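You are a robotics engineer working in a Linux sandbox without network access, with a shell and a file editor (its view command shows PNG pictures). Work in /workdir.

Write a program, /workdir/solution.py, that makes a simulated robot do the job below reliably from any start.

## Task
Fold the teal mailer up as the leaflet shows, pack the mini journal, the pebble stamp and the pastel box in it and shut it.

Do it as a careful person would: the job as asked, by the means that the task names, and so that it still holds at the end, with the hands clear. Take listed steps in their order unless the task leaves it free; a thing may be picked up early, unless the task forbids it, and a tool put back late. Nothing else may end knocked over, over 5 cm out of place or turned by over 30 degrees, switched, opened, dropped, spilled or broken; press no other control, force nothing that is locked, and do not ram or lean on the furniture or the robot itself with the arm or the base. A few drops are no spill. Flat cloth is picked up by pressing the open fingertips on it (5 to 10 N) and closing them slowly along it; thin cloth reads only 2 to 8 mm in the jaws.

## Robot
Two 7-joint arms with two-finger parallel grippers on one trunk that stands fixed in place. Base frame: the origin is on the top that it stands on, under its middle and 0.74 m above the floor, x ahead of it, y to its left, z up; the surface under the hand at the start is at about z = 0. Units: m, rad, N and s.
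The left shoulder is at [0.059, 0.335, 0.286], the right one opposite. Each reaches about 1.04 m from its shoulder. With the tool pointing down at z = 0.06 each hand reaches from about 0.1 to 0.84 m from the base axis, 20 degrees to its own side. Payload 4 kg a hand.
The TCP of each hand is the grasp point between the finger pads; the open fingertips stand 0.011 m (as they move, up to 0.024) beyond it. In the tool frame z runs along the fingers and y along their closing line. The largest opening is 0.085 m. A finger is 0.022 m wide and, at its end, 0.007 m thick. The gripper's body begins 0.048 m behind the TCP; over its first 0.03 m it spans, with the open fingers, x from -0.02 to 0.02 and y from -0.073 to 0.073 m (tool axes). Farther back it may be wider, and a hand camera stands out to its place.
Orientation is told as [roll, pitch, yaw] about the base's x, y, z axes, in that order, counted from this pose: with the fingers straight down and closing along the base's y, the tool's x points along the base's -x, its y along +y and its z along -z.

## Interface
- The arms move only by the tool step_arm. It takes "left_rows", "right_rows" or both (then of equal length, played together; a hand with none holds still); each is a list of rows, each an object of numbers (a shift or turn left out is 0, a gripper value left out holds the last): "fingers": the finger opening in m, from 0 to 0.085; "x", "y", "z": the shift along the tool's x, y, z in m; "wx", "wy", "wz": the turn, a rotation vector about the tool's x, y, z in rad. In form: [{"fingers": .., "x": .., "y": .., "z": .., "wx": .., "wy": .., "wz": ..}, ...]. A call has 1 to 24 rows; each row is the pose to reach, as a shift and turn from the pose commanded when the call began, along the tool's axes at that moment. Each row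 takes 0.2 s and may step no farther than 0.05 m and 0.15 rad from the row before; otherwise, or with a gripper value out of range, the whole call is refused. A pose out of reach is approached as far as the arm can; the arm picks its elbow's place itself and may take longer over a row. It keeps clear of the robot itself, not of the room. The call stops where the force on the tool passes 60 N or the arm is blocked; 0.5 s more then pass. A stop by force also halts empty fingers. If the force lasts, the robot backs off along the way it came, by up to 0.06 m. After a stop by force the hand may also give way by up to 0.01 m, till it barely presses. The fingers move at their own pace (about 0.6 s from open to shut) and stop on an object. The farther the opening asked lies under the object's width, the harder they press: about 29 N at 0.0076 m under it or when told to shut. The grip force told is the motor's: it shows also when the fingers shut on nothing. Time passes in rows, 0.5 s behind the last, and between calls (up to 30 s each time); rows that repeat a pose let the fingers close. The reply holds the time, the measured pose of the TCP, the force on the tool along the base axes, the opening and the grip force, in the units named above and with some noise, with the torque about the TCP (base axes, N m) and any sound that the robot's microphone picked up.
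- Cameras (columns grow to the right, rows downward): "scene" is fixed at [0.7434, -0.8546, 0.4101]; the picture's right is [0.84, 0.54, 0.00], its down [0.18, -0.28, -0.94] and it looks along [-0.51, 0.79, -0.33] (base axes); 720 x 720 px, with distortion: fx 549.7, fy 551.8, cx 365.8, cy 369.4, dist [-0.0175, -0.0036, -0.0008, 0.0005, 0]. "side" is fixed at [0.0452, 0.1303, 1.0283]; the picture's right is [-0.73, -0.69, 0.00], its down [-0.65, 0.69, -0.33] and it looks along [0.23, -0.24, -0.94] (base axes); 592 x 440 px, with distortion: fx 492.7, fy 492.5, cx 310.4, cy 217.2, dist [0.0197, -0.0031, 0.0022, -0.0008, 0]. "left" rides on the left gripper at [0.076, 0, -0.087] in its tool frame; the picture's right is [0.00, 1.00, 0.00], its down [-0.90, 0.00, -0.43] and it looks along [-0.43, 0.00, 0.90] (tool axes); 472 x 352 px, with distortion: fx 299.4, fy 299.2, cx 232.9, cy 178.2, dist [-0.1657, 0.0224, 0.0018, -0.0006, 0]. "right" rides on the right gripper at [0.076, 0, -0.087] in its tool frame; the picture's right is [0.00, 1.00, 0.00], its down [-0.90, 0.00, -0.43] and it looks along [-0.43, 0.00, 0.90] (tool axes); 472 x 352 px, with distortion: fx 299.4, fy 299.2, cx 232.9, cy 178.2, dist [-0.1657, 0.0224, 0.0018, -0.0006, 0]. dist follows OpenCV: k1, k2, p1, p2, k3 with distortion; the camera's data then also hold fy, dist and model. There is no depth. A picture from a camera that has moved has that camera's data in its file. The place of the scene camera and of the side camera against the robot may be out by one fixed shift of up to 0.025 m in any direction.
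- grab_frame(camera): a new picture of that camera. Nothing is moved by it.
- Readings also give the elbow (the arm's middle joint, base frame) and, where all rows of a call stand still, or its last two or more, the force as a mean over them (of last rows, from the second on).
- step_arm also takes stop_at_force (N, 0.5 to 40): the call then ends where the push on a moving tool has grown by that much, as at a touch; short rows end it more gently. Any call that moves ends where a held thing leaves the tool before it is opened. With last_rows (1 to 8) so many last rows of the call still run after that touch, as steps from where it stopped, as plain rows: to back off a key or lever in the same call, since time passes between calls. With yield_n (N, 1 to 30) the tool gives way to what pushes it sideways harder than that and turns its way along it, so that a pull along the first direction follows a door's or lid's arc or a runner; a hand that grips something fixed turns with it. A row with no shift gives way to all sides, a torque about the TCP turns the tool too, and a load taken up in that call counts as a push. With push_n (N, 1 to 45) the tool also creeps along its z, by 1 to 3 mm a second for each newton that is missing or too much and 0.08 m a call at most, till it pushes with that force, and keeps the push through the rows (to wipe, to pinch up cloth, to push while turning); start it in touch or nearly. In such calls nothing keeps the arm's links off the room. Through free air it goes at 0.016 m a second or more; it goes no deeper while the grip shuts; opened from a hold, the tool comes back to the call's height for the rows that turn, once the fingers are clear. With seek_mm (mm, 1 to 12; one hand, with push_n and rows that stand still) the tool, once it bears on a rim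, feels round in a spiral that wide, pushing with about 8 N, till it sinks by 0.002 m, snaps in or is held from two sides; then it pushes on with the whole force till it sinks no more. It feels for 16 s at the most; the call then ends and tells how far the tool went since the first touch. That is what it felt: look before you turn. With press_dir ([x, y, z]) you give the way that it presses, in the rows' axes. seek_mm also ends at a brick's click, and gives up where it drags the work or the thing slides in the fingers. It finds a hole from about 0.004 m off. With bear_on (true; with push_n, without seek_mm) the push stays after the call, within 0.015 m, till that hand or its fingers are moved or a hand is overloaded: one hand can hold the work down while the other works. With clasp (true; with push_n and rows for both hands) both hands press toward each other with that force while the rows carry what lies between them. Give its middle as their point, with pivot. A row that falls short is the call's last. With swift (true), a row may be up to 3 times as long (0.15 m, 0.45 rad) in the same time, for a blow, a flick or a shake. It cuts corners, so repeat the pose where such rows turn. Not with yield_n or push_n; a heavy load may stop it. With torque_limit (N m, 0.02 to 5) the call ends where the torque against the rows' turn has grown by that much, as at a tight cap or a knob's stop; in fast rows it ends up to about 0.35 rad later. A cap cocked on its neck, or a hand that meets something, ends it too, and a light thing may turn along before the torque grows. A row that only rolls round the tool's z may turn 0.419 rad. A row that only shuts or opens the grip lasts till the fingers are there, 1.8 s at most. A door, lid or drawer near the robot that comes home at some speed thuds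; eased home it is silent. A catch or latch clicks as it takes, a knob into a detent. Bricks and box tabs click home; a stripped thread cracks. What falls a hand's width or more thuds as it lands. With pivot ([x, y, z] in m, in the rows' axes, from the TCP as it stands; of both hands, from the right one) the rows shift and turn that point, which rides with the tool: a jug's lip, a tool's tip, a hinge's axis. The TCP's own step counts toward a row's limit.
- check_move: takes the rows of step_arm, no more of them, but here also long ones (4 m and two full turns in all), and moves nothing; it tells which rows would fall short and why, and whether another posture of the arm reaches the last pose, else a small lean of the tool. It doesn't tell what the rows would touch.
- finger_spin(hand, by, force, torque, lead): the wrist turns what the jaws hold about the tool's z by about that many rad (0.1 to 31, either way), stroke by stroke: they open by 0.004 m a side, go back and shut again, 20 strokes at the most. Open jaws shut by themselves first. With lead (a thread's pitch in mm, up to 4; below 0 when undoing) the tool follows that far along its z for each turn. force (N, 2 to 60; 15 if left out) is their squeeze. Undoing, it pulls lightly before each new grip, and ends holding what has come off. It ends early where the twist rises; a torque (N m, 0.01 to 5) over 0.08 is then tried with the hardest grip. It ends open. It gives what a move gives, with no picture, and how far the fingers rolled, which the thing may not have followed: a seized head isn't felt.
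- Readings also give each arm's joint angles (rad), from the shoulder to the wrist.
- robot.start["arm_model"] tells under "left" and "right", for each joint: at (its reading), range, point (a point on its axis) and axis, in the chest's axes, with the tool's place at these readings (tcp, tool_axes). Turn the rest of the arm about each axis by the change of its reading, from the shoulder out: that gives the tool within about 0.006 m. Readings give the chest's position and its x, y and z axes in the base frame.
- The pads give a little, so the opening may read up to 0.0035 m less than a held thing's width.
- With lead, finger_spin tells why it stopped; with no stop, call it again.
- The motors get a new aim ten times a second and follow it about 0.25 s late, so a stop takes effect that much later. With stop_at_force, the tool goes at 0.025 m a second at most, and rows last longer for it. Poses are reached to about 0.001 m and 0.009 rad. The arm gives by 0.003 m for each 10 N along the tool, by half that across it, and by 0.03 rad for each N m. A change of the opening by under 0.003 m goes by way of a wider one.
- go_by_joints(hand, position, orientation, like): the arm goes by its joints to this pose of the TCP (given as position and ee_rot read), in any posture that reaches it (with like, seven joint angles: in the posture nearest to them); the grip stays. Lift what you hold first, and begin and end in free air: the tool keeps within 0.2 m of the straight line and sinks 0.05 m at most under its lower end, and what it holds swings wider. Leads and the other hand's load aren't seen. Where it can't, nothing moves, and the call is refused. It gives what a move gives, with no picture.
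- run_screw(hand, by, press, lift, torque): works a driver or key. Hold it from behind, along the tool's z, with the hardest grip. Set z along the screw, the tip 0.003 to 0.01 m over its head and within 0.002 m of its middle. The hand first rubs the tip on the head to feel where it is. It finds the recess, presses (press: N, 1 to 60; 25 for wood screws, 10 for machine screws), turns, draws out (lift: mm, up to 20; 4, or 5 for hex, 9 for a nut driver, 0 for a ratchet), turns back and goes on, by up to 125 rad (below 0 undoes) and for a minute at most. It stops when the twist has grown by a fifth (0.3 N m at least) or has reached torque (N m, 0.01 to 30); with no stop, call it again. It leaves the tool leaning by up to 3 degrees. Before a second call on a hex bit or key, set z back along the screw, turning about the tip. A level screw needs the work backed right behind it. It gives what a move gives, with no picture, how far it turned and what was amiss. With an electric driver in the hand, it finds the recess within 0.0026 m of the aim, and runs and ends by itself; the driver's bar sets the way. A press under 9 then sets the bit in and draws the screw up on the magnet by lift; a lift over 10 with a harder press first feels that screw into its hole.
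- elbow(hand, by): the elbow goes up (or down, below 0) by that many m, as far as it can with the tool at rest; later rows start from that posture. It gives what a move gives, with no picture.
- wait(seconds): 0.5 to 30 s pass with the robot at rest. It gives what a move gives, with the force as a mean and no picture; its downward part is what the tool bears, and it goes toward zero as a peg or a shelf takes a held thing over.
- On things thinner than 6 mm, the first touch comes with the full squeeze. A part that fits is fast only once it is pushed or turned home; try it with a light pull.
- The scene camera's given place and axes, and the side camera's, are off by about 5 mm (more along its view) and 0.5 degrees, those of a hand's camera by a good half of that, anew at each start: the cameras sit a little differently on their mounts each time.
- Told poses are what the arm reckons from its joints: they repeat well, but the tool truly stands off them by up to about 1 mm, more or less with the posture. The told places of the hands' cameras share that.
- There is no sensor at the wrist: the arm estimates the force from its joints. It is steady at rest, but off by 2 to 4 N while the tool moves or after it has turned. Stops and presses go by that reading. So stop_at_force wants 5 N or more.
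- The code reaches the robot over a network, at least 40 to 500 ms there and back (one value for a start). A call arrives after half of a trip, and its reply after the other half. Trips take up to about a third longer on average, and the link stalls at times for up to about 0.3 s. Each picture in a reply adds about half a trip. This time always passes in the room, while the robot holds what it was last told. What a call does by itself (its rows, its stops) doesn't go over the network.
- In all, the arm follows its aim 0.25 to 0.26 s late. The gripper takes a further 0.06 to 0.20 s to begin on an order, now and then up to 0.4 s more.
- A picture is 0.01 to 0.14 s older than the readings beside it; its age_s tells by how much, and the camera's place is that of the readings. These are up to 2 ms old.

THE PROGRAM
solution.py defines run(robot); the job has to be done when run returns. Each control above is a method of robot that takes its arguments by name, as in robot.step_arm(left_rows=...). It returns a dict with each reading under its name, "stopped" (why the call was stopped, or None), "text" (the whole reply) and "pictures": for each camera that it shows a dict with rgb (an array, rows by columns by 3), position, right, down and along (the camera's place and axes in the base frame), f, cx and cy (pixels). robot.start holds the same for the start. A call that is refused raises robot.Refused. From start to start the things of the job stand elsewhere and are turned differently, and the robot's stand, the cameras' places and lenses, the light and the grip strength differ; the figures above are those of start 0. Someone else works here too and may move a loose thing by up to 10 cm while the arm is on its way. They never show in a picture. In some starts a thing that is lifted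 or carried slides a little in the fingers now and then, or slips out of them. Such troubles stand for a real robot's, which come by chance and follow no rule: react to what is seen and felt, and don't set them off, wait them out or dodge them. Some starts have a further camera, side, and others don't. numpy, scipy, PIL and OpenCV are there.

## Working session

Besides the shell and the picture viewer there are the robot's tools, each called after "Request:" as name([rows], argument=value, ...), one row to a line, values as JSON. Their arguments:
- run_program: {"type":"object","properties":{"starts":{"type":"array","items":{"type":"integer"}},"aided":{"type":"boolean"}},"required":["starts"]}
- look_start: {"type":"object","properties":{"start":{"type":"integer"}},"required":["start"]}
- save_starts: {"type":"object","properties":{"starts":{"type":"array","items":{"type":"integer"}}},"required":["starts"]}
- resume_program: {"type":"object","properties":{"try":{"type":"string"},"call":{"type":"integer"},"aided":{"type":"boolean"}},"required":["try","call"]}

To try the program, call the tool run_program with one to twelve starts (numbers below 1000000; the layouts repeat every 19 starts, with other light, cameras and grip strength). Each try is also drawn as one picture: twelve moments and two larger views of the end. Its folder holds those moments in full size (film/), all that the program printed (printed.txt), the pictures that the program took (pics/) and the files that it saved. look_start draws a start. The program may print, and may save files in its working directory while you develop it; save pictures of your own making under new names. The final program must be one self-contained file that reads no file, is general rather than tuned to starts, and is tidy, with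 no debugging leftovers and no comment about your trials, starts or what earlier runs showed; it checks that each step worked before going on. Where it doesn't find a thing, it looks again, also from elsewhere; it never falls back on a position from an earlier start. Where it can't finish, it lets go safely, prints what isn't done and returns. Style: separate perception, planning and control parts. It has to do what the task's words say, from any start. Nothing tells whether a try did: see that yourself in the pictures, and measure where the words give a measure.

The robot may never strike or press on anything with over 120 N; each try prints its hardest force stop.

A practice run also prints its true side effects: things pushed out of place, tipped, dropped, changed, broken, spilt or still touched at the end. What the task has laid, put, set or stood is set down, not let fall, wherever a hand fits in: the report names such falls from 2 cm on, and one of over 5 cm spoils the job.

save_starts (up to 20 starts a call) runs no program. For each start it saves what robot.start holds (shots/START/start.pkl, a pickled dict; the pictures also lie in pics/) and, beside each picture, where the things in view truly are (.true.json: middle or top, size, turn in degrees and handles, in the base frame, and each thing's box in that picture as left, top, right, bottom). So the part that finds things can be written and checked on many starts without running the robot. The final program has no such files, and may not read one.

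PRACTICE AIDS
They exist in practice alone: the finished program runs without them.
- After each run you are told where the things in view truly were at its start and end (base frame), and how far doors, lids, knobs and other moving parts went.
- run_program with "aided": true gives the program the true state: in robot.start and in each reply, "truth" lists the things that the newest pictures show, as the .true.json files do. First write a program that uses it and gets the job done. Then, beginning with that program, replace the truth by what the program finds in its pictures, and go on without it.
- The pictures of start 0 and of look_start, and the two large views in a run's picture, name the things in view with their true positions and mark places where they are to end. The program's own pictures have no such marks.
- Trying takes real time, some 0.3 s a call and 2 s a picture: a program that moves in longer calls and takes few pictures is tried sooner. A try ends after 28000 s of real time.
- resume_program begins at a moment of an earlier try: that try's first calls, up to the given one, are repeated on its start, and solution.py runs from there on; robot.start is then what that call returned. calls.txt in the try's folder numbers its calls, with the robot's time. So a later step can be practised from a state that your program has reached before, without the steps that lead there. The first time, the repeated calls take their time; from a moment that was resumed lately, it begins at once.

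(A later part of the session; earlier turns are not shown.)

```bash
cd /workdir && wc -l src/* && cat src/e_planner.py
```

```text
   111 src/a_head.py
   216 src/b_models.py
    96 src/c_1views.py
   152 src/c_2mailer.py
   100 src/c_3things.py
    97 src/c_4room.py
   442 src/d_strokes.py
   322 src/e_planner.py
   149 src/f_rig.py
   118 src/g_hands.py
   162 src/h_eyes.py
   233 src/i_job.py
  2198 total
# ======================================================================
# Planning: which hand, which posture, and where the mailer should lie
# ======================================================================

SWIVELS = np.radians([0.0, -35.0, 35.0])
AMPLE = 0.03
ENOUGH = 0.015
HAND_ROOM = 0.11
JOINT_WEIGHTS = np.array([1, 1, 1, 1, 0.6, 0.6, 0.3])
PLACE_WEIGHTS = np.array([6, 6, 1.5])


def distance_to_rod(points, start, end, radius):
    start, span = np.float32(start), np.float32(np.subtract(end, start))
    offset = points - start
    return norm(offset - np.clip(offset @ span / (span @ span), 0, 1)[..., None] * span) - radius


def telling_poses(strokes, count=6):
    """The first and the last pose of each stroke and the few that lie farthest apart."""
    marks = np.array([np.r_[k.tcp, k.tcp - 0.3 * k.tool[:, 2]] for k in strokes[0]])
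    chosen = [0, len(marks) - 1]
    while len(chosen) < min(count, len(marks)):
        chosen.append(norm(marks[:, None] - marks[chosen]).min(1).argmax())
    keys = [[stroke[i] for i in sorted(chosen)] for stroke in strokes]
    return np.array([[k.tcp for k in row] for row in keys]), np.array([[k.tool for k in row] for row in keys])


def shortest_free_path(nodes, weights, room_at, wanted):
    """A chain of nodes from the first to the second that keeps the wanted room, save close to these two; or None."""
    room = np.minimum(room_at(nodes), wanted)
    useful = np.union1d([0, 1], np.flatnonzero(room >= wanted)[:120])
    nodes, room = nodes[useful], room[useful]
    cost = norm((nodes[:, None] - nodes) * weights) + 0.4
    for _ in range(200):
        previous = dijkstra(cost, indices=1, return_predecessors=True)[1]
        if previous[0] < 0:
            return None
        path = [0]
        while path[-1] != 1:
            a, b = path[-1], previous[path[-1]]
            between = np.linspace(nodes[a], nodes[b], int(25 * cost[a, b]))
            growth = 2 * wanted * norm((between - nodes[a]) * weights)
            needed = np.minimum(wanted, np.minimum(room[a] + growth, room[b] + growth[::-1]))
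            if np.any(room_at(between) < needed - 0.004):
                cost[a, b] = cost[b, a] = 0
                break
            path.append(b)
        else:
            return nodes[path[1:]]
    return None


def roomiest_path(nodes, weights, room_at):
    """A free path with ample room if there is one, else with just enough; or None."""
    for wanted in (AMPLE, ENOUGH, ENOUGH / 2):
        path = shortest_free_path(nodes, weights, room_at, wanted)
        if path is not None:
            return path
    return None


def places_between(start, goal):
    """The start, the goal and places scattered about the line between them."""
    chance = np.random.default_rng()
    between = start + chance.random((600, 1)) * (goal - start) + chance.normal(0, [0.08, 0.08, 0.35], (600, 3))
    return np.vstack([start, goal, between])


def in_small_steps(places):
    legs = [np.linspace(a, b, 2 + int(10 * norm((b - a) * PLACE_WEIGHTS)))[1:] for a, b in zip(places, places[1:])]
    return np.vstack([places[0], *legs])


@dataclass
class Move:
    """A stroke given to a hand, with the joint angles to begin it from."""
    hand: str
    keys: list
    joints: np.ndarray


class Planner:
    """Rates strokes by their margin: the least room (m) to any limit or obstacle."""

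    def __init__(self, arms, room):
        self.arms, self.room = arms, room

    def clearance(self, hand, balls):
        gaps = self.room.clearance(balls)
        gaps[..., 2:] = np.minimum(gaps[..., 2:], balls[..., 2:, 2] + AMPLE)
        for rod in STAND:
            gaps = np.minimum(gaps, distance_to_rod(balls, *rod))
        for owner, arm in self.arms.items():
            last = -4 if owner == hand else None
            base = distance_to_rod(balls[..., :last, :], arm.shoulder * [1, 1, 0], arm.shoulder, BASE_RADIUS)
            gaps[..., :last] = np.minimum(gaps[..., :last], base)
        return (gaps - ARM_RADII).min(-1)

    def options(self, hand, strokes, places, exact):
        """The best few (stroke, swivel) at each place: margins, stroke numbers, first joint angles, balls.

        With `exact` there is one place, and the strokes are rehearsed there.
        """
        tcp, tool = telling_poses(strokes)
        origin, axes = frame_of(places)
        tcp = origin[:, None, None, None] + np.einsum("pij,vkj->pvki", axes, tcp)[:, :, None]
        tool = (axes[:, None, None] @ tool)[:, :, None]
        joints, balls, room = self.arms[hand].postures(tcp, tool, SWIVELS[:, None])
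        margin = np.minimum(room, self.clearance(hand, balls)).min(-1)
        margin -= np.abs(np.diff(joints, axis=3)).max((3, 4)) > 2.0
        reluctance = 0.003 * np.abs(SWIVELS) + 0.002 * np.linspace(0, 1, len(strokes))[:, None]
        margin = (np.minimum(margin, AMPLE + 0.01 * margin) - reluctance).reshape(len(places), -1)
        best = np.argsort(-margin, axis=1, kind="stable")[:, :32 if exact else 12]
        pick = (np.arange(len(places))[:, None], *np.divmod(best, len(SWIVELS)))
        margin, numbers, joints, balls = np.take_along_axis(margin, best, 1), pick[1], joints[pick][:, :, 0], balls[pick]
        if exact:
            rehearsals = [self.rehearse(Move(hand, [k.placed(places[0]) for k in strokes[number]], first))
                          for number, first in zip(numbers[0], joints[0])]
            margin = np.minimum(margin, [room for room, _ in rehearsals])
            balls = np.array([[along for _, along in rehearsals]])
        return margin, numbers, joints, balls

    def pairings(self, step, places, exact):
        """For each place, the best margin of a step and the moves of the holding and the working hand."""
        found = [(-1.0, None, None)] * len(places)
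        levers = np.subtract.outer([keys[-1].tcp[1] for keys in step.holds or []],
                                   [keys[0].tcp[1] for keys in step.strokes])
        steadiness = AMPLE - 0.17 * np.abs(levers) * step.in_line
        for worker in step.workers:
            works, stroke, work_joints, work_balls = self.options(worker, step.strokes, places, exact)
            if not step.holds:
                for p, w in enumerate(works.argmax(1)):
                    if works[p, w] > found[p][0]:
                        found[p] = (works[p, w], None, Move(worker, step.strokes[stroke[p, w]], work_joints[p, w]))
                continue
            hopeful = np.flatnonzero(works.max(1) > -AMPLE)
            if not len(hopeful):
                continue
            holds, grip, hold_joints, hold_balls = self.options(other(worker), step.holds, places[hopeful], exact)
            for n, p in enumerate(hopeful):
                working = np.swapaxes(work_balls[p], 0, 1)
                gaps = np.min([gap_between_arms(hold_balls[n, :, -1], pose) for pose in working]
                              + [gap_between_arms(hold_balls[n, :, 0], pose) for pose in working[[0, -1]]], axis=0)
                gaps = np.minimum(gaps, steadiness[np.ix_(grip[n], stroke[p])])
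                margins = np.minimum(np.minimum(holds[n][:, None], works[p]), gaps)
                h, w = np.unravel_index((margins + 0.05 * (holds[n][:, None] + works[p])).argmax(), margins.shape)
                if margins[h, w] > found[p][0]:
                    found[p] = (margins[h, w], Move(other(worker), step.holds[grip[n, h]], hold_joints[n, h]),
                                Move(worker, step.strokes[stroke[p, w]], work_joints[p, w]))
        return found

    def card_clearance(self, places, card, may_slide_under):
        """Room round the card at each place. Flat card fits under the robot's feet."""
        points = to_world(places, card).astype(np.float32)
        feet = [(arm.shoulder * [1, 1, 0], arm.shoulder, BASE_RADIUS) for arm in self.arms.values()]
        to_robot = np.min([distance_to_rod(points, *rod) for rod in STAND + feet], axis=0)
        to_robot[..., may_slide_under & (card[:, 2] < 0.005)] = 1
        return np.minimum(to_robot, self.room.clearance(points)).min(-1)

    def standing(self, places, folds):
        """Margin of the mailer itself at each place; its floor has to be on the table."""
        borne = self.room.support(to_world(places, panel_corners("floor"))).min(-1)
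        return np.minimum(self.card_clearance(places, card_points(folds), True), borne + ENOUGH)

    def rate(self, step, folds, places, exact=False):
        """As `pairings`, minding also that the panels which the step moves are free."""
        stages = np.array([card_points(folds | {name: (1 - t) * folds.get(name, 0) + t * angle
                                                for name, angle in step.leaves.items()}) for t in (0, 0.5, 1)])
        travel = norm(stages[2] - stages[0])
        swept = np.concatenate(stages[:, travel >= min(0.004, travel.max())])
        free = self.card_clearance(places, swept, False) + ENOUGH
        return [(min(margin, room), *moves) for (margin, *moves), room in zip(self.pairings(step, places, exact), free)]

    def good_places(self, steps, folds, place, things):
        """Places where the first of the steps can be made.

        Those come first that serve for more steps and keep away from the table's edge and from the things.
        """
        chance, shunned = np.random.default_rng(), cKDTree(things[:, :2])
        centres, spread, found = place[None], np.array([0.25, 0.25, 0.9]), []
        for count in (300, 80, 40):
            places = centres[chance.integers(len(centres), size=3000)] + chance.normal(0, spread, (3000, 3))
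            places = places[self.standing(places, folds) > ENOUGH][:count]
            served, margin = np.zeros(len(places)), np.full(len(places), AMPLE)
            alive, state = np.arange(len(places)), dict(folds)
            for step in steps:
                if not len(alive):
                    break
                margins = np.array([found[0] for found in self.rate(step, state, places[alive])])
                alive, margins = alive[margins > ENOUGH], margins[margins > ENOUGH]
                served[alive] += 1
                margin[alive] = np.minimum(margin[alive], margins)
                state |= step.leaves
            elbow_room = shunned.query(to_world(places, card_points(state))[..., :2])[0].min(-1)
            ease = 60 * margin + 10 * np.minimum(elbow_room, HAND_ROOM) + 20 * np.minimum(self.room.to_edge(places), 0.13)
            scores = served + ease - 0.5 * norm((places - place) * PLACE_WEIGHTS)
            found = sorted(found + list(zip(scores[served > 0], places[served > 0])), key=lambda pair: -pair[0])
            if found:
                centres, spread = np.array([at for _, at in found[:6]]), np.array([0.04, 0.04, 0.15])
        return [at for _, at in found]

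    def reach(self, hand, grip, places, rise=0.0):
        """Margins, joint angles and balls of an arm that holds a key's pose at each of the places."""
        origin, axes = frame_of(places)
        tcp = origin + axes @ grip.tcp + np.multiply.outer(rise, Z)
        joints, balls, room = self.arms[hand].postures(tcp, axes @ grip.tool, np.zeros(1))
        return np.minimum(room, self.clearance(hand, balls)), joints, balls

    def slide(self, folds, place, goal):
        """A move that takes hold of the mailer, its places and the arm's balls on the way to a goal, or None."""
        nodes = places_between(place, goal)
        nodes = nodes[np.union1d([0, 1], np.flatnonzero(self.standing(nodes, folds) > 0))]
        ways = [(min(self.reach(hand, k, nodes[:2])[0].min() for k in keys), hand, keys)
                for keys in handles(folds) for hand in HANDS]
        for margin, hand, keys in sorted(ways, key=lambda way: -min(way[0], AMPLE) + 0.1 * way[2][0].tool[2, 2])[:4]:
            def room_at(places):
                return np.minimum(self.reach(hand, keys[-1], places)[0], self.standing(places, folds))

            path = roomiest_path(nodes, PLACE_WEIGHTS, room_at) if margin > 0.005 else None
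            if path is not None:
                move, path = Move(hand, keys, self.reach(hand, keys[0], nodes[:1])[1][0]), in_small_steps([place, *path])
                margin, balls = self.rehearse(replace(move, keys=[keys[-1].placed(at) for at in path]))
                if margin > 0:
                    return move, path, balls
        return None

    def grips(self, thing, place):
        """Ways to pick up a thing, the best first: hand, tilt, the place as the grip counts it, joint angles."""
        found = []
        for hand, tilt, turn in itertools.product(HANDS, (0, 13, 26), (-np.pi / 2, np.pi / 2)):
            at = place + [0, 0, turn]
            margins, joints, _ = zip(*(self.reach(hand, k, at[None]) for k in pick_up(thing, tilt, 45)[:3:2]))
            if np.min(margins) > 0:
                found.append((min(np.min(margins), 0.01) - 0.0003 * tilt, (hand, tilt, at, joints[0][0])))
        return [grip for _, grip in sorted(found, key=lambda pair: -pair[0])]

    def carry(self, hand, thing, tilt, place, goal, card):
        """Keys that carry a thing level from a place to a goal over the mailer; None if there is no way."""
        grip, tray, lid = gripping(thing, tilt, 0), cKDTree(card[:, :2]), cKDTree(card[card[:, 2] > 0.075])

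        def heights(places):
            return np.interp(tray.query(places[:, :2])[0], (0.09, 0.15), CARRY_HEIGHTS[::-1]) * MM

        def room_at(places):
            margins, _, balls = self.reach(hand, grip, places, heights(places) + 0.02)
            rim = to_world(places, along_outline(thing.corners(), 0.015)[0]) + (heights(places)[:, None, None] + 0.01) * Z
            to_lid = np.minimum((lid.query(balls)[0] - ARM_RADII).min(-1), lid.query(rim)[0].min(-1))
            return np.min([margins, to_lid - 0.015, self.room.clearance(rim).min(-1)], axis=0)

        turn = wrap(goal[2] - place[2])
        for yaw in place[2] + np.array([turn, turn - np.sign(turn) * 2 * np.pi]):
            path = shortest_free_path(places_between(place, np.append(goal[:2], yaw)), PLACE_WEIGHTS, room_at, ENOUGH)
            if path is not None:
                places = in_small_steps([place, *path])
                return [gripping(thing, tilt, foot / MM, pace=20).placed(at) for at, foot in zip(places, heights(places))]
        return None

    def viewpoints(self, hand, point, distance, card):
        """Free postures in which a hand's camera looks at a point, and the slant (degrees) of each view."""
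        choices = [(0, 0)] + list(itertools.product((18, 36, 54), range(0, 360, 45)))
        slants, tools = [], []
        for (slant, bearing), side in itertools.product(choices, map(heading, range(0, 360, 30))):
            slants.append(slant)
            tools.append(lean(heading(bearing), slant) @ lean(-side, HAND_CAMERA_PITCH + 5) @ upright(side))
        slants, tools = np.array(slants), np.array(tools)
        backward = -rotation(-Y * np.radians(HAND_CAMERA_PITCH + 5))[:, 2]
        tcp = point + (distance / np.sqrt(np.cos(np.radians(slants))))[:, None] * (tools @ backward) - tools @ HAND_CAMERA
        joints, balls, room = self.arms[hand].postures(tcp, tools, np.zeros(1))
        gaps = np.minimum(self.clearance(hand, balls), (cKDTree(card).query(balls)[0] - ARM_RADII).min(-1))
        free = (room > 0.01) & (gaps > 0.05)
        return joints[free], slants[free]

    def rehearse(self, move):
        """The margin of a move and the arm's balls at its keys, with the elbow drifting as the robot lets it."""
        arm, postures, reached = self.arms[move.hand], [move.joints], True
        for k in move.keys:
            joints = arm.track(postures[-1], k.tcp, k.tool) if reached else None
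            reached = joints is not None
            postures.append(joints if reached else postures[-1])
        postures = np.array(postures[1:])
        balls, slack = arm.balls(postures), np.minimum(arm.high - postures, postures - arm.low).min()
        return min(0.15 * (slack - 0.03), self.clearance(move.hand, balls).min()) if reached else -1.0, balls

    def gap(self, postures):
        return gap_between_arms(*(self.arms[hand].balls(postures[hand])[None] for hand in HANDS))[0, 0]

    def route(self, hand, start, goal, other_joints, card):
        """Postures that lead a hand from `start` to `goal` in straight joint moves; None if there is no way."""
        arm = self.arms[hand]
        neighbour = self.arms[other(hand)].balls(other_joints)[None]
        tree = cKDTree(card)

        def room_at(postures):
            balls = arm.balls(postures)
            to_card = (tree.query(balls, distance_upper_bound=0.12)[0] - ARM_RADII).min(-1)
            above_table = balls[:, 0, 2] - 0.035
            return np.min([self.clearance(hand, balls), gap_between_arms(balls, neighbour)[:, 0] - 0.01,
                           0.6 * to_card, above_table], axis=0)

        def way_up(joints):
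            """Postures straight above one, and the number of the first that is in the open."""
            chain, (tcp, tool) = [joints], arm.forward(joints)[:2]
            for rise in (0.05, 0.1, 0.17, 0.25):
                if (joints := arm.track(chain[-1], tcp + rise * Z, tool)) is not None:
                    chain.append(joints)
            room = room_at(np.array(chain))
            return chain, np.argmax((room > ENOUGH) & (np.minimum.accumulate(room) > room[0] - 0.008))

        if norm(goal - start) < 0.05:
            return []
        (leaving, out), (arriving, down) = way_up(start), way_up(goal)
        nodes = np.array([leaving[out], arriving[down]] + leaving[out + 1:] + arriving[down + 1:])
        chance = np.random.default_rng()
        ends = nodes[chance.integers(len(nodes), size=(2, 400))]
        spread = ends[0] + chance.random((400, 1)) * (ends[1] - ends[0]) + chance.normal(0, 0.3, (400, 7))
        spread[::2, 1] -= chance.random(200)
        nodes = np.vstack([nodes, np.clip(spread, arm.low + 0.1, arm.high - 0.1)])
        path = roomiest_path(nodes, JOINT_WEIGHTS, room_at)
        return None if path is None else leaving[1:out + 1] + list(path) + arriving[:down][::-1]
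```

```bash
cd /workdir && cat src/i_job.py && cat dev/mass.py && cat dev/synth.py
```

```text
# ======================================================================
# Control: the job
# ======================================================================

WORKABLE = 0.008
ATTEMPTS = 5
MOVED = 0.02


class Job:
    def __init__(self, robot):
        self.rig, self.world = Rig(robot), World()
        self.planner = Planner(self.rig.arms, None)
        self.hands = Hands(self.rig, self.planner, self.world)
        self.eyes = Eyes(self.rig, self.planner, self.hands, self.world)
        self.last_seen, self.packed, self.begun = {}, {}, None

    def persist(self, action, *arguments):
        for attempt in range(ATTEMPTS):
            try:
                return action(*arguments)
            except Setback as setback:
                print(f"Attempt {attempt + 1} failed: {setback}")
                self.hands.back_off()
        raise GiveUp("too many failed attempts")

    def rate(self, step):
        """The margin and the moves of a step where the mailer lies."""
        return self.planner.rate(step, self.world.expected, self.world.mailer.place[None], exact=True)[0]

    def placed(self, keys):
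        return [k.placed(self.world.mailer.place) for k in keys]

    def moved_from(self, place):
        return norm((self.world.mailer.place - place) * [1, 1, 0.15]) > MOVED

    def check_unmoved(self, planned):
        if self.moved_from(planned):
            raise Setback("the mailer isn't where it was")

    def approach(self, *moves):
        """Bring hands to the beginnings of their moves and measure the mailer once more from there."""
        planned, goals = self.world.mailer.place, {move.hand: move.joints for move in moves}
        self.hands.bring(goals)
        if not self.eyes.refit(self.eyes.look(), {}):
            self.eyes.track()
            self.check_unmoved(planned)
            self.hands.bring(goals)
        self.check_unmoved(planned)

    def slide_for(self, steps):
        """Slide the mailer to where the coming steps can be made."""
        folds, place = self.world.expected, self.world.mailer.place
        things = [at for thing, at in self.last_seen.items() if thing not in self.packed]
        if self.world.room.board is not None and len(self.packed) < len(CONTENTS):
            things += list(to_world(self.world.room.board, np.outer([-0.1, 0, 0.1], Y)))
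        goals = self.planner.good_places(steps, folds, place, np.reshape(things, (-1, 3))) if handles(folds) else []
        plan = next(filter(None, (self.planner.slide(folds, place, goal) for goal in goals[:3] + goals[3::4])), None)
        if plan is None:
            return
        move, path, balls = plan
        drag = [replace(move.keys[-1], dwell=0).placed(at) for at in path]
        self.hands.park(other(move.hand), balls)
        self.approach(move)
        self.rig.play(move.hand, self.placed(move.keys))
        for first in range(1, len(path), 6):
            self.rig.play(move.hand, drag[first:first + 6])
            self.world.mailer.place = path[first:first + 6][-1]
            if norm(self.rig.give(move.hand)) > 0.01:
                break
        self.rig.play(move.hand, self.placed(drop_handle(move.keys)))
        self.eyes.track()

    def stroke(self, steps):
        """Make the stroke of the first of the steps."""
        step = steps[0]
        margin, holder, worker = self.rate(step)
        if margin < WORKABLE:
            self.slide_for(steps)
            margin, holder, worker = self.rate(step)
        if margin < -0.004:
            raise Setback(f"no room to {step.name}")
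        if holder:
            self.approach(holder, worker)
            held_at = self.world.mailer.place
            self.hands.hold(holder)
            self.eyes.refit(self.eyes.look(), {})
            self.check_unmoved(held_at)
        else:
            self.hands.park(other(worker.hand), self.planner.rehearse(replace(worker, keys=self.placed(worker.keys)))[1])
            self.approach(worker)
        self.begun = step
        self.hands.work(worker.hand, self.placed(worker.keys))
        self.hands.let_go()
        self.begun = None

    def fold(self, steps):
        """Make the first of the steps and check it. A stroke that broke off may have done its work."""
        step = steps[0]
        if not (self.begun is step and self.eyes.shows_fold(step)):
            self.stroke(steps)
            if not self.eyes.shows_fold(step):
                raise Setback(f"couldn't {step.name}")
        self.world.expected |= step.leaves

    def fold_up(self):
        steps = folding_steps()
        if self.rate(steps[0])[0] < min(WORKABLE, self.rate(steps[1])[0]):
            steps[:2] = steps[1::-1]
        for number, step in enumerate(steps):
            self.rig.heard = ""
            for _ in range(3):
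                self.persist(self.fold, steps[number:])
                if step.sound in self.rig.heard:
                    break

    def plan_packing(self, thing, y, grips):
        """The first of the grips from which the thing can be carried into the mailer, with the keys for that."""
        mailer = self.world.mailer
        goal = np.append(to_world(mailer.place, np.array([[ENTRY_X, y, 0]]) * MM)[0, :2], mailer.place[2])
        for hand, tilt, place, joints in grips:
            elbow_room = norm((mailer.points() - place)[:, :2]).min()
            if elbow_room > 0.75 * HAND_ROOM and self.rate(packing_step(thing, y, hand, tilt))[0] > 0:
                carry = self.planner.carry(hand, thing, tilt, place, goal, mailer.points())
                keys = (carry or []) + self.placed(put_in(thing, tilt, (PACKING_X, y)))
                margin, balls = self.planner.rehearse(Move(hand, keys, joints))
                if carry and margin > 0:
                    return (hand, tilt, place, joints), carry, balls
        return None

    def take(self, thing, place, y):
        """Grip a thing. Gives the hand's tilt and the keys that carry the thing over the mailer."""
        grips = self.planner.grips(thing, place)
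        plan = self.plan_packing(thing, y, grips)
        if grips and not plan:
            self.slide_for([packing_step(thing, y, *grips[0][:2]), shutting_step()])
            plan = self.plan_packing(thing, y, grips)
        if not plan:
            raise Setback(f"no way to bring the {thing.name} into the mailer")
        (hand, tilt, planned, joints), _, balls = plan
        self.hands.park(other(hand), balls)
        self.hands.bring({hand: joints})
        self.rig.open(hand, WIDE_OPEN * MM)

        self.eyes.refit(self.eyes.look(), {})
        place = find_thing(thing, self.eyes.look(hand), planned, 0.03, self.eyes.level_at)
        if place is None:
            raise Setback(f"the {thing.name} isn't where it was")
        place[2] = planned[2] + wrap(2 * (place[2] - planned[2]) + np.pi) / 2
        plan = self.plan_packing(thing, y, [(hand, tilt, place, joints)])
        if not plan:
            raise Setback(f"no way to bring the {thing.name} into the mailer")
        self.hands.work(hand, [k.placed(place) for k in pick_up(thing, tilt, self.eyes.level_at(place) / MM)])
        self.rig.loaded = hand
        return tilt, plan[1]

    def lower(self, thing, tilt, y):
        """Lower a thing that is held over the mailer. Tells whether it got down inside."""
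        hand, planned = self.rig.loaded, self.world.mailer.place
        for _ in range(2):
            self.eyes.refit(self.eyes.look(), {})
            if self.moved_from(planned):
                break
            keys = self.placed(put_in(thing, tilt, (PACKING_X - self.eyes.slip_in_hand(thing, tilt), y)))
            self.rig.play(hand, keys)
            if self.rig.pose(hand)[0][2] < gripping(thing, tilt, WALL / 2).tcp[2]:
                return True
            self.rig.play(hand, keys[1::-1])
        return False

    def fetch(self, thing, place, y):
        """Bring a thing into the mailer, minding that it stays in the hand; if it doesn't go in, take it back."""
        tilt, carry = self.take(thing, place, y)
        hand = self.rig.loaded
        try:
            for part in (carry[:1], carry[1:], []):
                if abs(self.rig.opening(hand) / MM - thing.width) > 6:
                    raise Setback(f"the {thing.name} isn't in the hand")
                self.rig.play(hand, part)
            if not self.lower(thing, tilt, y):
                self.rig.play(hand, carry[::-1])
                raise Setback(f"the {thing.name} doesn't go into the mailer")
        finally:
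            self.last_seen[thing] = self.rig.pose(hand)[0]
        self.hands.release()

    def check_inside(self, thing):
        self.eyes.track()
        place = self.world.mailer.relative(self.eyes.find(thing, [self.world.mailer.place] * 2, 0.12))
        if not lies_inside(place):
            raise Setback(f"the {thing.name} isn't in the mailer")
        self.packed[thing] = place

    def pack(self, thing, side):
        """Put a thing into the mailer, push it to its side if it has one, and check both."""
        room, middle = self.world.room, self.world.mailer.middle()
        centres = [at for at in (self.last_seen.get(thing), room.board) if at is not None]
        centres += [middle + 0.3 * room.axes @ heading(bearing) for bearing in (90, 180, 270)]
        if thing not in self.packed:
            place = self.last_seen[thing] = self.eyes.find(thing, centres, 0.27)
            if not lies_inside(self.world.mailer.relative(place)):
                self.fetch(thing, place, set_down_y(self.packed, side))
        self.check_inside(thing)
        for held in (False, True, True):
            if side and not lies_aside(thing, self.packed[thing], side):
                try:
                    self.stroke([pushing_step(thing, self.packed[thing], side, held)])
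                except Setback as setback:
                    print(f"The push failed: {setback}")
                    self.hands.back_off()
                self.check_inside(thing)

    def pack_all(self):
        for thing, side in zip(CONTENTS, (1, -1, 0)):
            self.persist(self.pack, thing, side)

    def shut(self):
        self.persist(self.fold, [shutting_step()])


def run(robot):
    job = Job(robot)
    parts = [("find the mailer", job.eyes.survey), ("fold it up", job.fold_up), ("pack it", job.pack_all),
             ("shut it", job.shut)]
    try:
        while parts:
            parts[0][1]()
            del parts[0]
        print("The mailer is folded, packed and shut.")
    except (GiveUp, Setback, robot.Refused) as trouble:
        print(f"Stopped ({trouble}). Not done: {', '.join(name for name, _ in parts)}.")
    if job.world.room:
        job.hands.withdraw()
"""endless QUICK trials; dumps states of failures to tmp/fail"""
__name__='x'
exec(open('/workdir/dev/synth.py').read()); cv2.setNumThreads(1); os.makedirs('/workdir/tmp/fail',exist_ok=True)
B=Hands.bring; LAST=[None]
def bring(s,goals):
    try: return B(s,goals)
    except Setback: LAST[0]=(goals,{h:s.rig.joints(h) for h in HANDS}); raise
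Hands.bring=bring
for rep in range(int(sys.argv[1])):
    for n in map(int,sys.argv[2:]) if sys.argv[2:] else range(19):
        R=trial(n)
        if R.folds.get('lid')!=90: pickle.dump((n,LAST[0],R.place,R.folds,R.tag,R.things and {t.name:x for t,x in R.things.items()}),open('/workdir/tmp/fail/%d_%d.pkl'%(n,time.time()%1e5),'wb'))
"""whole job with a kinematic robot and drawn pictures"""
exec(open('/workdir/dev/off.py').read())
import os; QUICK=os.environ.get('QUICK'); FIND=find_thing
ROOMS=pickle.load(open('/workdir/dev/rooms.pkl','rb')); RAYS={}
class Synth(FakeRobot):
    def __init__(s,n,side=True,push=None):
        FakeRobot.__init__(s,n); r=s.room=ROOMS[n]; s.place=r['place'].copy(); s.folds={}; s.things={t:[r['things'][t.name].copy(),.006] for t in CONTENTS}
        if push is not None: s.place+=push
        s.cams=s.start['pictures']; s.held={}; s.sliding=False; s.watch=Synth.see; s.worst={}; s.tag=''
        if not side: del s.cams['side']
        o,R=frame_of(r['leaf']); f=R[:,1]*np.sign(R[:,1]@r['ax'][:,0]); s.leaf=cKDTree([o+a*R[:,0]+(y0+(-.055-y0)*t)*f+.265*t*Z for a in np.linspace(-.21,.21,30) for t in np.linspace(0,1,25) for y0 in(.096,-.096)])
        s.end=max((to_world(r['board'],BOARD.corners())@r['ax'])[:,1])+.1
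    def see(s,kind):
        B={h:s.arms[h].balls(s.q[h]) for h in HANDS}; o,R=frame_of(s.room['leaf'])
        def note(k,v):
            if v<s.worst.get(k,(9,))[0]: s.worst[k]=(v,'%s/%s/%.0f'%(s.tag,kind,s.t))
        note('arms',gap_between_arms(B['left'][None],B['right'][None])[0,0])
        for h in HANDS:
            b=B[h]; note('leaf',(s.leaf.query(b)[0]-ARM_RADII).min())
            note('wall',(b@s.room['ax'][:,0]-s.room['front']+.8-ARM_RADII).min()); note('stand',min((distance_to_rod(b,*r)-ARM_RADII).min() for r in STAND))
            if kind=='swing': note('card',(cKDTree(to_world(s.place,card_points(s.folds))).query(b)[0]-ARM_RADII).min())
            p,T=s.cmd[h]; hp=np.array([*(p+.02*T[:,2])[:2],np.arctan2(T[1,1],T[0,1])]); z=(p+.02*T[:,2])[2]
            def rel(pl): return (pl-hp)@frame_of(hp)[1]
            def absol(r): return hp+frame_of(hp)[1]@r
            if h in s.held:
                t,r,dz=s.held[h]
                if t=='box':
                    if s.g[h]>.004: del s.held[h]
                    else: s.place=absol(r); s.carry_along()
                elif s.g[h]>t.width*MM:
                    del s.held[h]; q=Mailer(s.place,{}).relative(s.things[t][0]); s.things[t][1]=.003
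                    s.things[t].append(q); s.carry_along()
                else: s.things[t]=[absol(r),z+dz]
            elif s.sliding and s.g[h]<.001 and z<.04: s.held[h]=('box',rel(s.place),0)
            else:
                for t,x in s.things.items():
                    if norm(x[0][:2]-hp[:2])<.008 and z<.025 and t.width-16<s.g[h]/MM<t.width: s.held[h]=(t,rel(x[0]),x[1]-z)
    def carry_along(s):
        for x in s.things.values():
            if len(x)>2: x[0]=s.place+frame_of(s.place)[1]@x[2]
    def reply(s,*a):
        r=FakeRobot.reply(s,*a); r['left_force']=r['right_force']=[0,0,0]
        for h,(t,_,_) in s.held.items(): r[h+'_gripper_width']=.003 if t=='box' else t.width*MM
        return r
    def grab_frame(s,camera):
        p=dict(s.cams[camera]); H,W=p['rgb'].shape[:2]; s.t+=.3
        if camera in HANDS:
            tcp,T=s.cmd[camera]; c,n=polar(1,25.5); p.update(position=tcp+T@HAND_CAMERA,right=T[:,1],down=T@[-c,0,-n],along=T@[-n,0,c])
        v=View.__new__(View); v.position=np.array(p['position']); v.axes=np.array([p[k] for k in('right','down','along')]); v.mount=np.zeros(6); v.focal=np.array([p['f'],p['fy']]); v.centre=np.array([p['cx'],p['cy']]); v.distortion=np.array(p['dist'],float)
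        k=(camera,p['f'])
        if k not in RAYS: g=np.dstack(np.meshgrid(np.arange(.5,W,2),np.arange(.5,H,2))); u=cv2.undistortPoints(((g-v.centre)/v.focal).reshape(-1,1,2),np.eye(3),v.distortion)[:,0]; RAYS[k]=np.c_[u,np.ones(len(u))].reshape(H//2,W//2,3)
        ax=s.room['ax']; d=RAYS[k]@v.axes@ax; q=v.position@ax+d*(v.position[2]/np.maximum(-d[...,2:],.02)); im=np.empty(q.shape,np.uint8); im[:]=(180,150,125)
        im[(q[...,0]<s.room['front'])&(q[...,1]<s.end)]=PINE; im[(q[...,0]<s.room['front']-.8)|(d[...,2]>-.1)]=(205,195,182); im=cv2.resize(im,(W,H))
        def poly(P,col):
            P=np.vstack([np.linspace(a,b,8)[:-1] for a,b in zip(P,np.roll(P,-1,0))])
            if (v.in_camera(P)[:,2]>.01).all(): cv2.fillPoly(im,[np.int32(v.project(P)*16)],[int(x) for x in col],cv2.LINE_8,4)
        o,R=frame_of(s.room['leaf']); f=R[:,1]*np.sign(R[:,1]@ax[:,0]); poly(np.array([o+a*.21*R[:,0]+y*f+z*Z for a,y,z in((1,.095,0),(-1,.095,0),(-1,-.06,.265),(1,-.06,.265))]),(225,220,210))
        poly(to_world(s.room['board'],BOARD.corners())+.006*Z,WALNUT)
        for name,(A,sh) in panel_frames(s.folds).items():
            P=to_world(s.place,panel_corners(name)@A.T+sh); nn=frame_of(s.place)[1]@A[:,2]; poly(P+.0015*nn*np.sign(nn@(v.position-P[0])),(65,145,145))
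        for t,x in s.things.items():
            for a,b,w,l,col in((0,0,t.width,t.length,t.colour),*t.patches): poly(to_world(x[0],Thing('',w,l,0,0).corners()+np.array([a,b,t.height])*MM)+x[1]*Z,col)
        p['rgb']=cv2.GaussianBlur(im,(0,0),.7); return {'pictures':{camera:p},'stopped':None,'text':''}
def trial(n,side=True,push=None):
    R=Synth(n,side,push); t=time.time(); log=[]; global Job,print; J0=Job
    class J(J0):
        def __init__(s,r):
            J0.__init__(s,r); R.job=s; f=s.eyes.shows_fold
            def g(step): R.folds|=step.leaves; s.rig.heard+='click click'; return f(step)
            s.eyes.shows_fold=g
            if QUICK:
                def refit(*a): s.world.mailer=Mailer(R.place.copy(),{c:R.folds.get(c,0) for c in CREASES},0); return True
                sv=s.eyes.survey; fn='/workdir/tmp/room%d.pkl'%n
                def survey():
                    if not os.path.exists(fn): sv(); pickle.dump((s.world.room.__dict__,R.q),open(fn,'wb'))
                    d,R.q=pickle.load(open(fn,'rb')); room=Room.__new__(Room); room.__dict__=d; s.world.room=s.planner.room=room; refit()
                    R.cmd={h:R.arms[h].forward(R.q[h])[:2] for h in HANDS}; s.rig.note(R.reply()); [s.rig.take_aim_from_reading(h) for h in HANDS]
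                    s.eyes.refit=refit; s.eyes.slip_in_hand=lambda *a:0; s.eyes.look=lambda *a:[]; globals()['TELLING_AREA']=-1; globals()['find_thing']=lambda t,*a:R.things[t][0].copy()
                s.eyes.survey=survey; globals()['find_thing']=FIND
        def fold(s,steps):
            R.tag=steps[0].name
            if not log: log.append('survey %.0fs %s'%(R.t,perr(s.world.mailer.place,R.place)))
            J0.fold(s,steps); log.append('.')
        def stroke(s,steps):
            J0.stroke(s,steps)
            for t,x in R.things.items():
                if steps[0].name=='push the %s aside'%t.name: x[2][1]=np.sign(x[2][1])*(76-t.width/2)*MM; R.carry_along()
        def rate(s,step):
            m=J0.rate(s,step)
            if step.in_line and m[1] and log: log.append('(%d L%d)'%(m[0]*1000,abs(m[1].keys[-1].tcp[1]-m[2].keys[0].tcp[1])*1000))
            return m
        def pack(s,*a): R.tag='pack'; J0.pack(s,*a); log.append('P')
        def slide_for(s,*a):
            p=R.place.copy(); R.sliding=True
            try: J0.slide_for(s,*a)
            finally: R.sliding=False; log.append('[%.2f %d]'%(norm((R.place-p)[:2]),np.degrees(wrap(R.place[2]-p[2]))))
    Job=J; import builtins; print=lambda *a:log.append('<%s>'%' '.join(map(str,a)))
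    try: run(R)
    finally: Job=J0; print=builtins.print; print(n,''.join(log),'sim %.0fs cpu %.0fs'%(R.t,time.time()-t),{k:(round(v*1000),g) for k,(v,g) in R.worst.items() if v<.005},flush=True)
    return R
if __name__=='__main__':
    cv2.setNumThreads(1)
    for n in map(int,sys.argv[1:]): trial(n%19,n<19)
```

```bash
cd /workdir && cat src/c_4room.py && cat src/g_hands.py && ls tmp/fail && cat dev/st.py
```

```text
# ======================================================================
# Perception: the table, and what stands on it and behind it
# ======================================================================

CELL = 0.01
MAP_CORNER = np.array([-0.7, -1.2, 0.0])
MAP_CELLS = MAP_CORNER + CELL * np.moveaxis(np.indices((200, 240, 1))[..., 0], 0, -1)
LEAFLET_HEIGHT = 0.29
LEAFLET_SLOPE = 2.2
BOARD_HEIGHT = 0.026
WALL_ALLOWANCE = 0.03


def within(place, points, thing, margin=0.0):
    """Whether points lie over a thing at a place."""
    origin, axes = frame_of(place)
    return np.all(np.abs((points - origin) @ axes)[..., :2] < thing.corners()[2, :2] + margin, axis=-1)


class Room:
    """A map of the table. Where no view shows its wood, something stands; behind its far edge is a wall."""

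    def __init__(self, views, mailer, board):
        self.board = board
        colours = np.array([view.colours_at(MAP_CELLS, np.nan) for view in views])
        seen = np.isfinite(colours[..., 0]).any(0)
        wood = np.any([sample(np.float32(view.wood), view.project(MAP_CELLS)) > 0.9 for view in views], axis=0)
        blank = cKDTree(mailer.points()).query(MAP_CELLS, distance_upper_bound=0.04)[0] < 0.04
        near = norm(MAP_CELLS - mailer.middle()) < 0.85

        standing = np.vstack([mailer.points(), np.zeros(3)] + ([] if board is None else [to_world(board, BOARD.corners())]))
        self.axes, self.front = self.front_edge(colours, near, mailer)
        spots, cells = standing @ self.axes, MAP_CELLS @ self.axes
        self.low, self.high = spots.min(0) - 0.04, spots.max(0) + 0.04
        beside = (cells[..., 1] > self.low[1] + 0.05) & (cells[..., 1] < self.high[1] - 0.05)
        plain_wood = ndimage.binary_opening(wood & beside & near, np.ones((7, 7)))
        self.wall = min(np.append(cells[plain_wood, 0], self.low[0]))
        self.low[0], self.high[0] = self.wall + 0.05, min(self.front - 0.025, self.high[0] + 0.06)

        bare = wood | blank | (cells[..., 0] > self.front - 0.05) | self.over_board(MAP_CELLS, 0.03)
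        taken = ndimage.binary_opening(seen & ~bare, iterations=3) & (cells[..., 0] > self.wall + 0.02)
        taken = ndimage.binary_dilation(taken & beside, iterations=30, mask=taken)
        taken = ndimage.binary_dilation(taken, iterations=8, mask=ndimage.binary_opening(~bare))
        self.heights = self.leaning_heights(taken)
        solid = np.arange(60) * CELL < self.heights[..., None]
        solid[0, 0, 0] = True
        self.distances = np.float32(ndimage.distance_transform_edt(~solid) - ndimage.distance_transform_edt(solid)) * CELL

    @staticmethod
    def front_edge(colours, near, mailer):
        """The table's axes, and how far along the first one its edge in front of the mailer lies."""
        yellow = np.where(colours[..., 0] > colours[..., 1], colours[..., 1] - colours[..., 2], np.nan)
        slopes = np.clip(np.gradient(np.where(yellow > 12, yellow, np.nan), axis=(1, 2)), -12, 12)
        slope = np.nansum(slopes, axis=1) / np.sqrt(np.isfinite(slopes).sum(1) + 0.5)
        edges = []
        for turn in np.radians(np.arange(-45, 46)):
            axes = frame_of(mailer.place + [0, 0, turn])[1]
            first = (to_world(mailer.place, panel_corners("floor")) @ axes[:, 0]).max()
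            drops, at = np.histogram(MAP_CELLS[near] @ axes[:, 0], 25, (first, first + 25 * CELL),
                                     weights=-axes[:2, 0] @ slope[:, near])
            drops = drops[1:] + drops[:-1]
            edges.append((drops.max(), axes, at[drops.argmax() + 1]))
        return max(edges, key=lambda edge: edge[0])[1:]

    def leaning_heights(self, taken):
        """Heights over the taken cells: the leaflet faces the table's front and leans back."""
        depth = np.zeros(taken.shape)
        for cells, bearing in itertools.product(range(1, 14), (-25, 0, 25)):
            ahead = ndimage.shift(taken, -cells * (self.axes @ heading(bearing))[:2], order=0)
            depth[ahead] = cells * CELL
        return taken * np.minimum(LEAFLET_HEIGHT, 0.02 + LEAFLET_SLOPE * depth)

    def over_board(self, points, margin=0.0):
        return self.board is not None and within(self.board, points, BOARD, margin)

    def level_at(self, place):
        return BOARD.height * MM * self.over_board(place * [1, 1, 0])

    def support(self, points):
        """How far points lie within the part of the table that is sure to bear them."""
        spots = points @ self.axes
        return np.minimum(spots - self.low, self.high - spots)[..., :2].min(-1)

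    def to_edge(self, places):
        return self.front - places[:, :2] @ self.axes[:2, 0]

    def clearance(self, points):
        cell = np.clip(np.rint((points - MAP_CORNER) / CELL), 0, np.array(self.distances.shape) - 1).astype(int)
        to_wall = points @ (self.axes[:, 0] - WALL_ALLOWANCE * Z) - self.wall
        gaps = np.minimum(self.distances[cell[..., 0], cell[..., 1], cell[..., 2]], to_wall)
        if self.board is not None:
            origin, axes = frame_of(self.board)
            beyond = np.abs((points - origin) @ axes) - BOARD.corners()[2] - BOARD_HEIGHT * Z
            gaps = np.minimum(gaps, norm(np.maximum(beyond, 0)) + np.minimum(beyond.max(-1), 0))
        return gaps


# ======================================================================
# Control: moving the two hands past each other
# ======================================================================

class Hands:
    """Brings the hands to the beginnings of their strokes without touching anything."""

    def __init__(self, rig, planner, world):
        self.rig, self.planner, self.world = rig, planner, world
        self.holding = None

    def hold(self, move):
        self.holding = replace(move, keys=[k.placed(self.world.mailer.place) for k in move.keys])
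        self.rig.play(move.hand, self.holding.keys)

    def work(self, hand, keys):
        """Make a stroke. If it breaks off, the hand leaves along it, so as not to catch on the card."""
        try:
            if self.rig.play(hand, keys):
                raise Setback(f"the {hand} hand met something on its way")
        except Setback:
            with contextlib.suppress(Setback):
                if self.holding:
                    self.rig.play(self.holding.hand, self.holding.keys[-1:])
                self.rig.play(hand, way_out(keys, self.rig.aim[hand]))
            raise

    def release(self):
        """Open round a thing that has been set down, and draw the fingers off it."""
        hand, self.rig.loaded = self.rig.loaded, None
        tcp, tool = self.rig.pose(hand)
        opening = min(self.rig.opening(hand) + 0.007, WIDE_OPEN * MM)
        self.rig.play(hand, [Key(tcp, tool, opening, dwell=0.8), Key(tcp + 0.025 * Z, tool, opening, SLOW * MM),
                             Key(tcp + 0.12 * Z, tool, opening)])

    def let_go(self):
        if self.holding:
            move, self.holding = self.holding, None
            self.rig.play(move.hand, [replace(move.keys[1], pace=SLOW * MM, dwell=0.4), move.keys[0]])

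    def back_off(self):
        """Let go of whatever the hands touch and lift them clear, the holding hand last."""
        if self.rig.loaded and self.rig.opening(self.rig.loaded) > self.rig.aim[self.rig.loaded].opening + 0.005:
            with contextlib.suppress(Setback):
                self.rig.shift(self.rig.loaded, (0.02 - self.rig.pose(self.rig.loaded)[0][2]) * Z, pace=0.004, feel=True)
                self.release()
        self.rig.loaded = None
        for hand in sorted(HANDS, key=lambda hand: bool(self.holding and self.holding.hand == hand)):
            with contextlib.suppress(Setback):
                if self.holding and self.holding.hand == hand:
                    self.let_go()
                tcp, tool = self.rig.pose(hand)
                if norm(self.world.mailer.points() - tcp).min() < 0.06 or tcp[2] < 0.1:
                    if self.rig.opening(hand) > self.rig.aim[hand].opening + 0.002:
                        self.rig.open(hand, min(self.rig.opening(hand) + 0.012, WIDE_OPEN * MM))
                    self.rig.shift(hand, 0.05 * (Z - tool[:, 2]))

    def parking_postures(self, hand):
        """Postures in which an arm is drawn in and high above the table."""
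        arm = self.rig.arms[hand]
        outward = np.sign(arm.shoulder[1])
        ways = np.array([heading(outward * angle) for angle in (0, 35, 70, -30, 105, -60)])
        joints, balls, room = arm.postures(arm.shoulder * [1, 1, 0] + 0.35 * ways + 0.36 * Z,
                                           np.array([upright(way) for way in ways]), np.zeros(1))
        return joints[np.minimum(room + 0.02, self.planner.clearance(hand, balls)) > AMPLE]

    def park(self, hand, away_from, wanted=0.06):
        """Take an arm out of the way of the other one, whose coming postures are given as balls."""
        def gaps(postures):
            return np.minimum(gap_between_arms(self.rig.arms[hand].balls(postures), away_from).min(1), wanted)

        now, postures = self.rig.joints(hand), self.parking_postures(hand)
        if gaps(now[None])[0] < wanted:
            for joints in postures[np.argsort(0.002 * norm(postures - now) - gaps(postures))][:3]:
                with contextlib.suppress(Setback):
                    return self.bring({hand: joints})
            raise Setback(f"no way to park the {hand} hand")

    def withdraw(self):
        """Take both hands clear of the work."""
        self.back_off()
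        for hand in HANDS:
            with contextlib.suppress(Setback):
                for joints in self.parking_postures(hand)[:1]:
                    self.bring({hand: joints})

    def bring(self, goals):
        """Move hands to postures, one after the other, parking one where it is in the way."""
        legs = list(goals.items())
        orders = [legs, legs[::-1]][:len(legs)]
        for postures in itertools.zip_longest(*(self.parking_postures(other(hand)) for hand in goals)):
            for hand, joints in zip(goals, postures):
                if joints is not None:
                    orders.append([(other(hand), joints)] + sorted(legs, key=lambda leg: leg[0] != hand))
        card, now = self.world.mailer.points(), {hand: self.rig.joints(hand) for hand in HANDS}
        least_gap = min(AMPLE, self.planner.gap(goals)) if len(goals) == 2 else AMPLE
        for order in orders:
            at, moves = dict(now), []
            for hand, goal in order:
                if self.planner.gap(at | {hand: goal}) < least_gap:
                    break
                route = self.planner.route(hand, at[hand], goal, at[other(hand)], card)
                if route is None:
                    break
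                at[hand] = goal
                moves += [(hand, joints) for joints in route]
            else:
                for hand, joints in moves:
                    if self.holding and self.holding.hand == hand:
                        self.let_go()
                        return self.bring(goals)
                    self.rig.open(hand, 0.0)
                    self.rig.swing(hand, joints)
                return
        raise Setback("no free way for the hands")



1_3230.pkl
1_9616.pkl
7_9381.pkl
"""planner state of a recorded run: P,r=state('028_start506',call)"""
import os
exec(open('/workdir/dev/rp.py').read())
def state(name,call=10**9):
    R=Run(name); cache='/workdir/tmp/fullroom_%s.pkl'%name
    if not os.path.exists(cache):
        S=[r for b in R.batches(0) for r in b]; first=next(b for j in range(1,len(R.files)) for b in R.batches(j)); mounts={r['camera']:r['mount'] for r in S+first}
        views=[R.view(r,mounts[r['camera']]) for r in S]; m=Mailer(*first[0]['belief'],0.0005)
        fixed=[v for v in views if v.camera not in HANDS]; nf=len({v.camera for v in fixed}); around=[v for v in views if v.camera in HANDS][-4:]
        pickle.dump(Room(views,m,find_board(around[:2]+fixed[-nf:],m.middle(),0.65)).__dict__,open(cache,'wb'))
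    room=Room.__new__(Room); room.__dict__=pickle.load(open(cache,'rb'))
    r=[r for f in R.files[1:] for r in records(f) if r['call']<=call][-1]
    return Planner(R.arms,room),r
def roommap(room,shapes,fn='/workdir/tmp/m.png'):
    im=np.full(MAP_CELLS.shape[:2]+(3,),255,np.uint8); im[room.support(MAP_CELLS)>0]=(200,255,200); im[(MAP_CELLS@room.axes)[...,0]>room.front]=(150,150,150); im[room.clearance(MAP_CELLS+.005*Z)<=0]=(80,80,200)
    im=cv2.resize(im,None,fx=4,fy=4,interpolation=0); px=lambda P:np.int32(((P-MAP_CORNER)/CELL+.5)[...,1::-1]*4)
    for y in(-.335,0,.335): cv2.circle(im,px(np.array([.059*abs(y)/.335,y,0])).tolist(),20,(0,0,0),1)
    for (pl,folds),c in zip(shapes,itertools.cycle([(200,120,0),(0,140,255),(200,0,200)])):
        for n,(A,s) in panel_frames(folds).items(): cv2.polylines(im,[px(to_world(pl,panel_corners(n)@A.T+s))],1,c)
    cv2.imwrite(fn,im[140:620,100:860])
```

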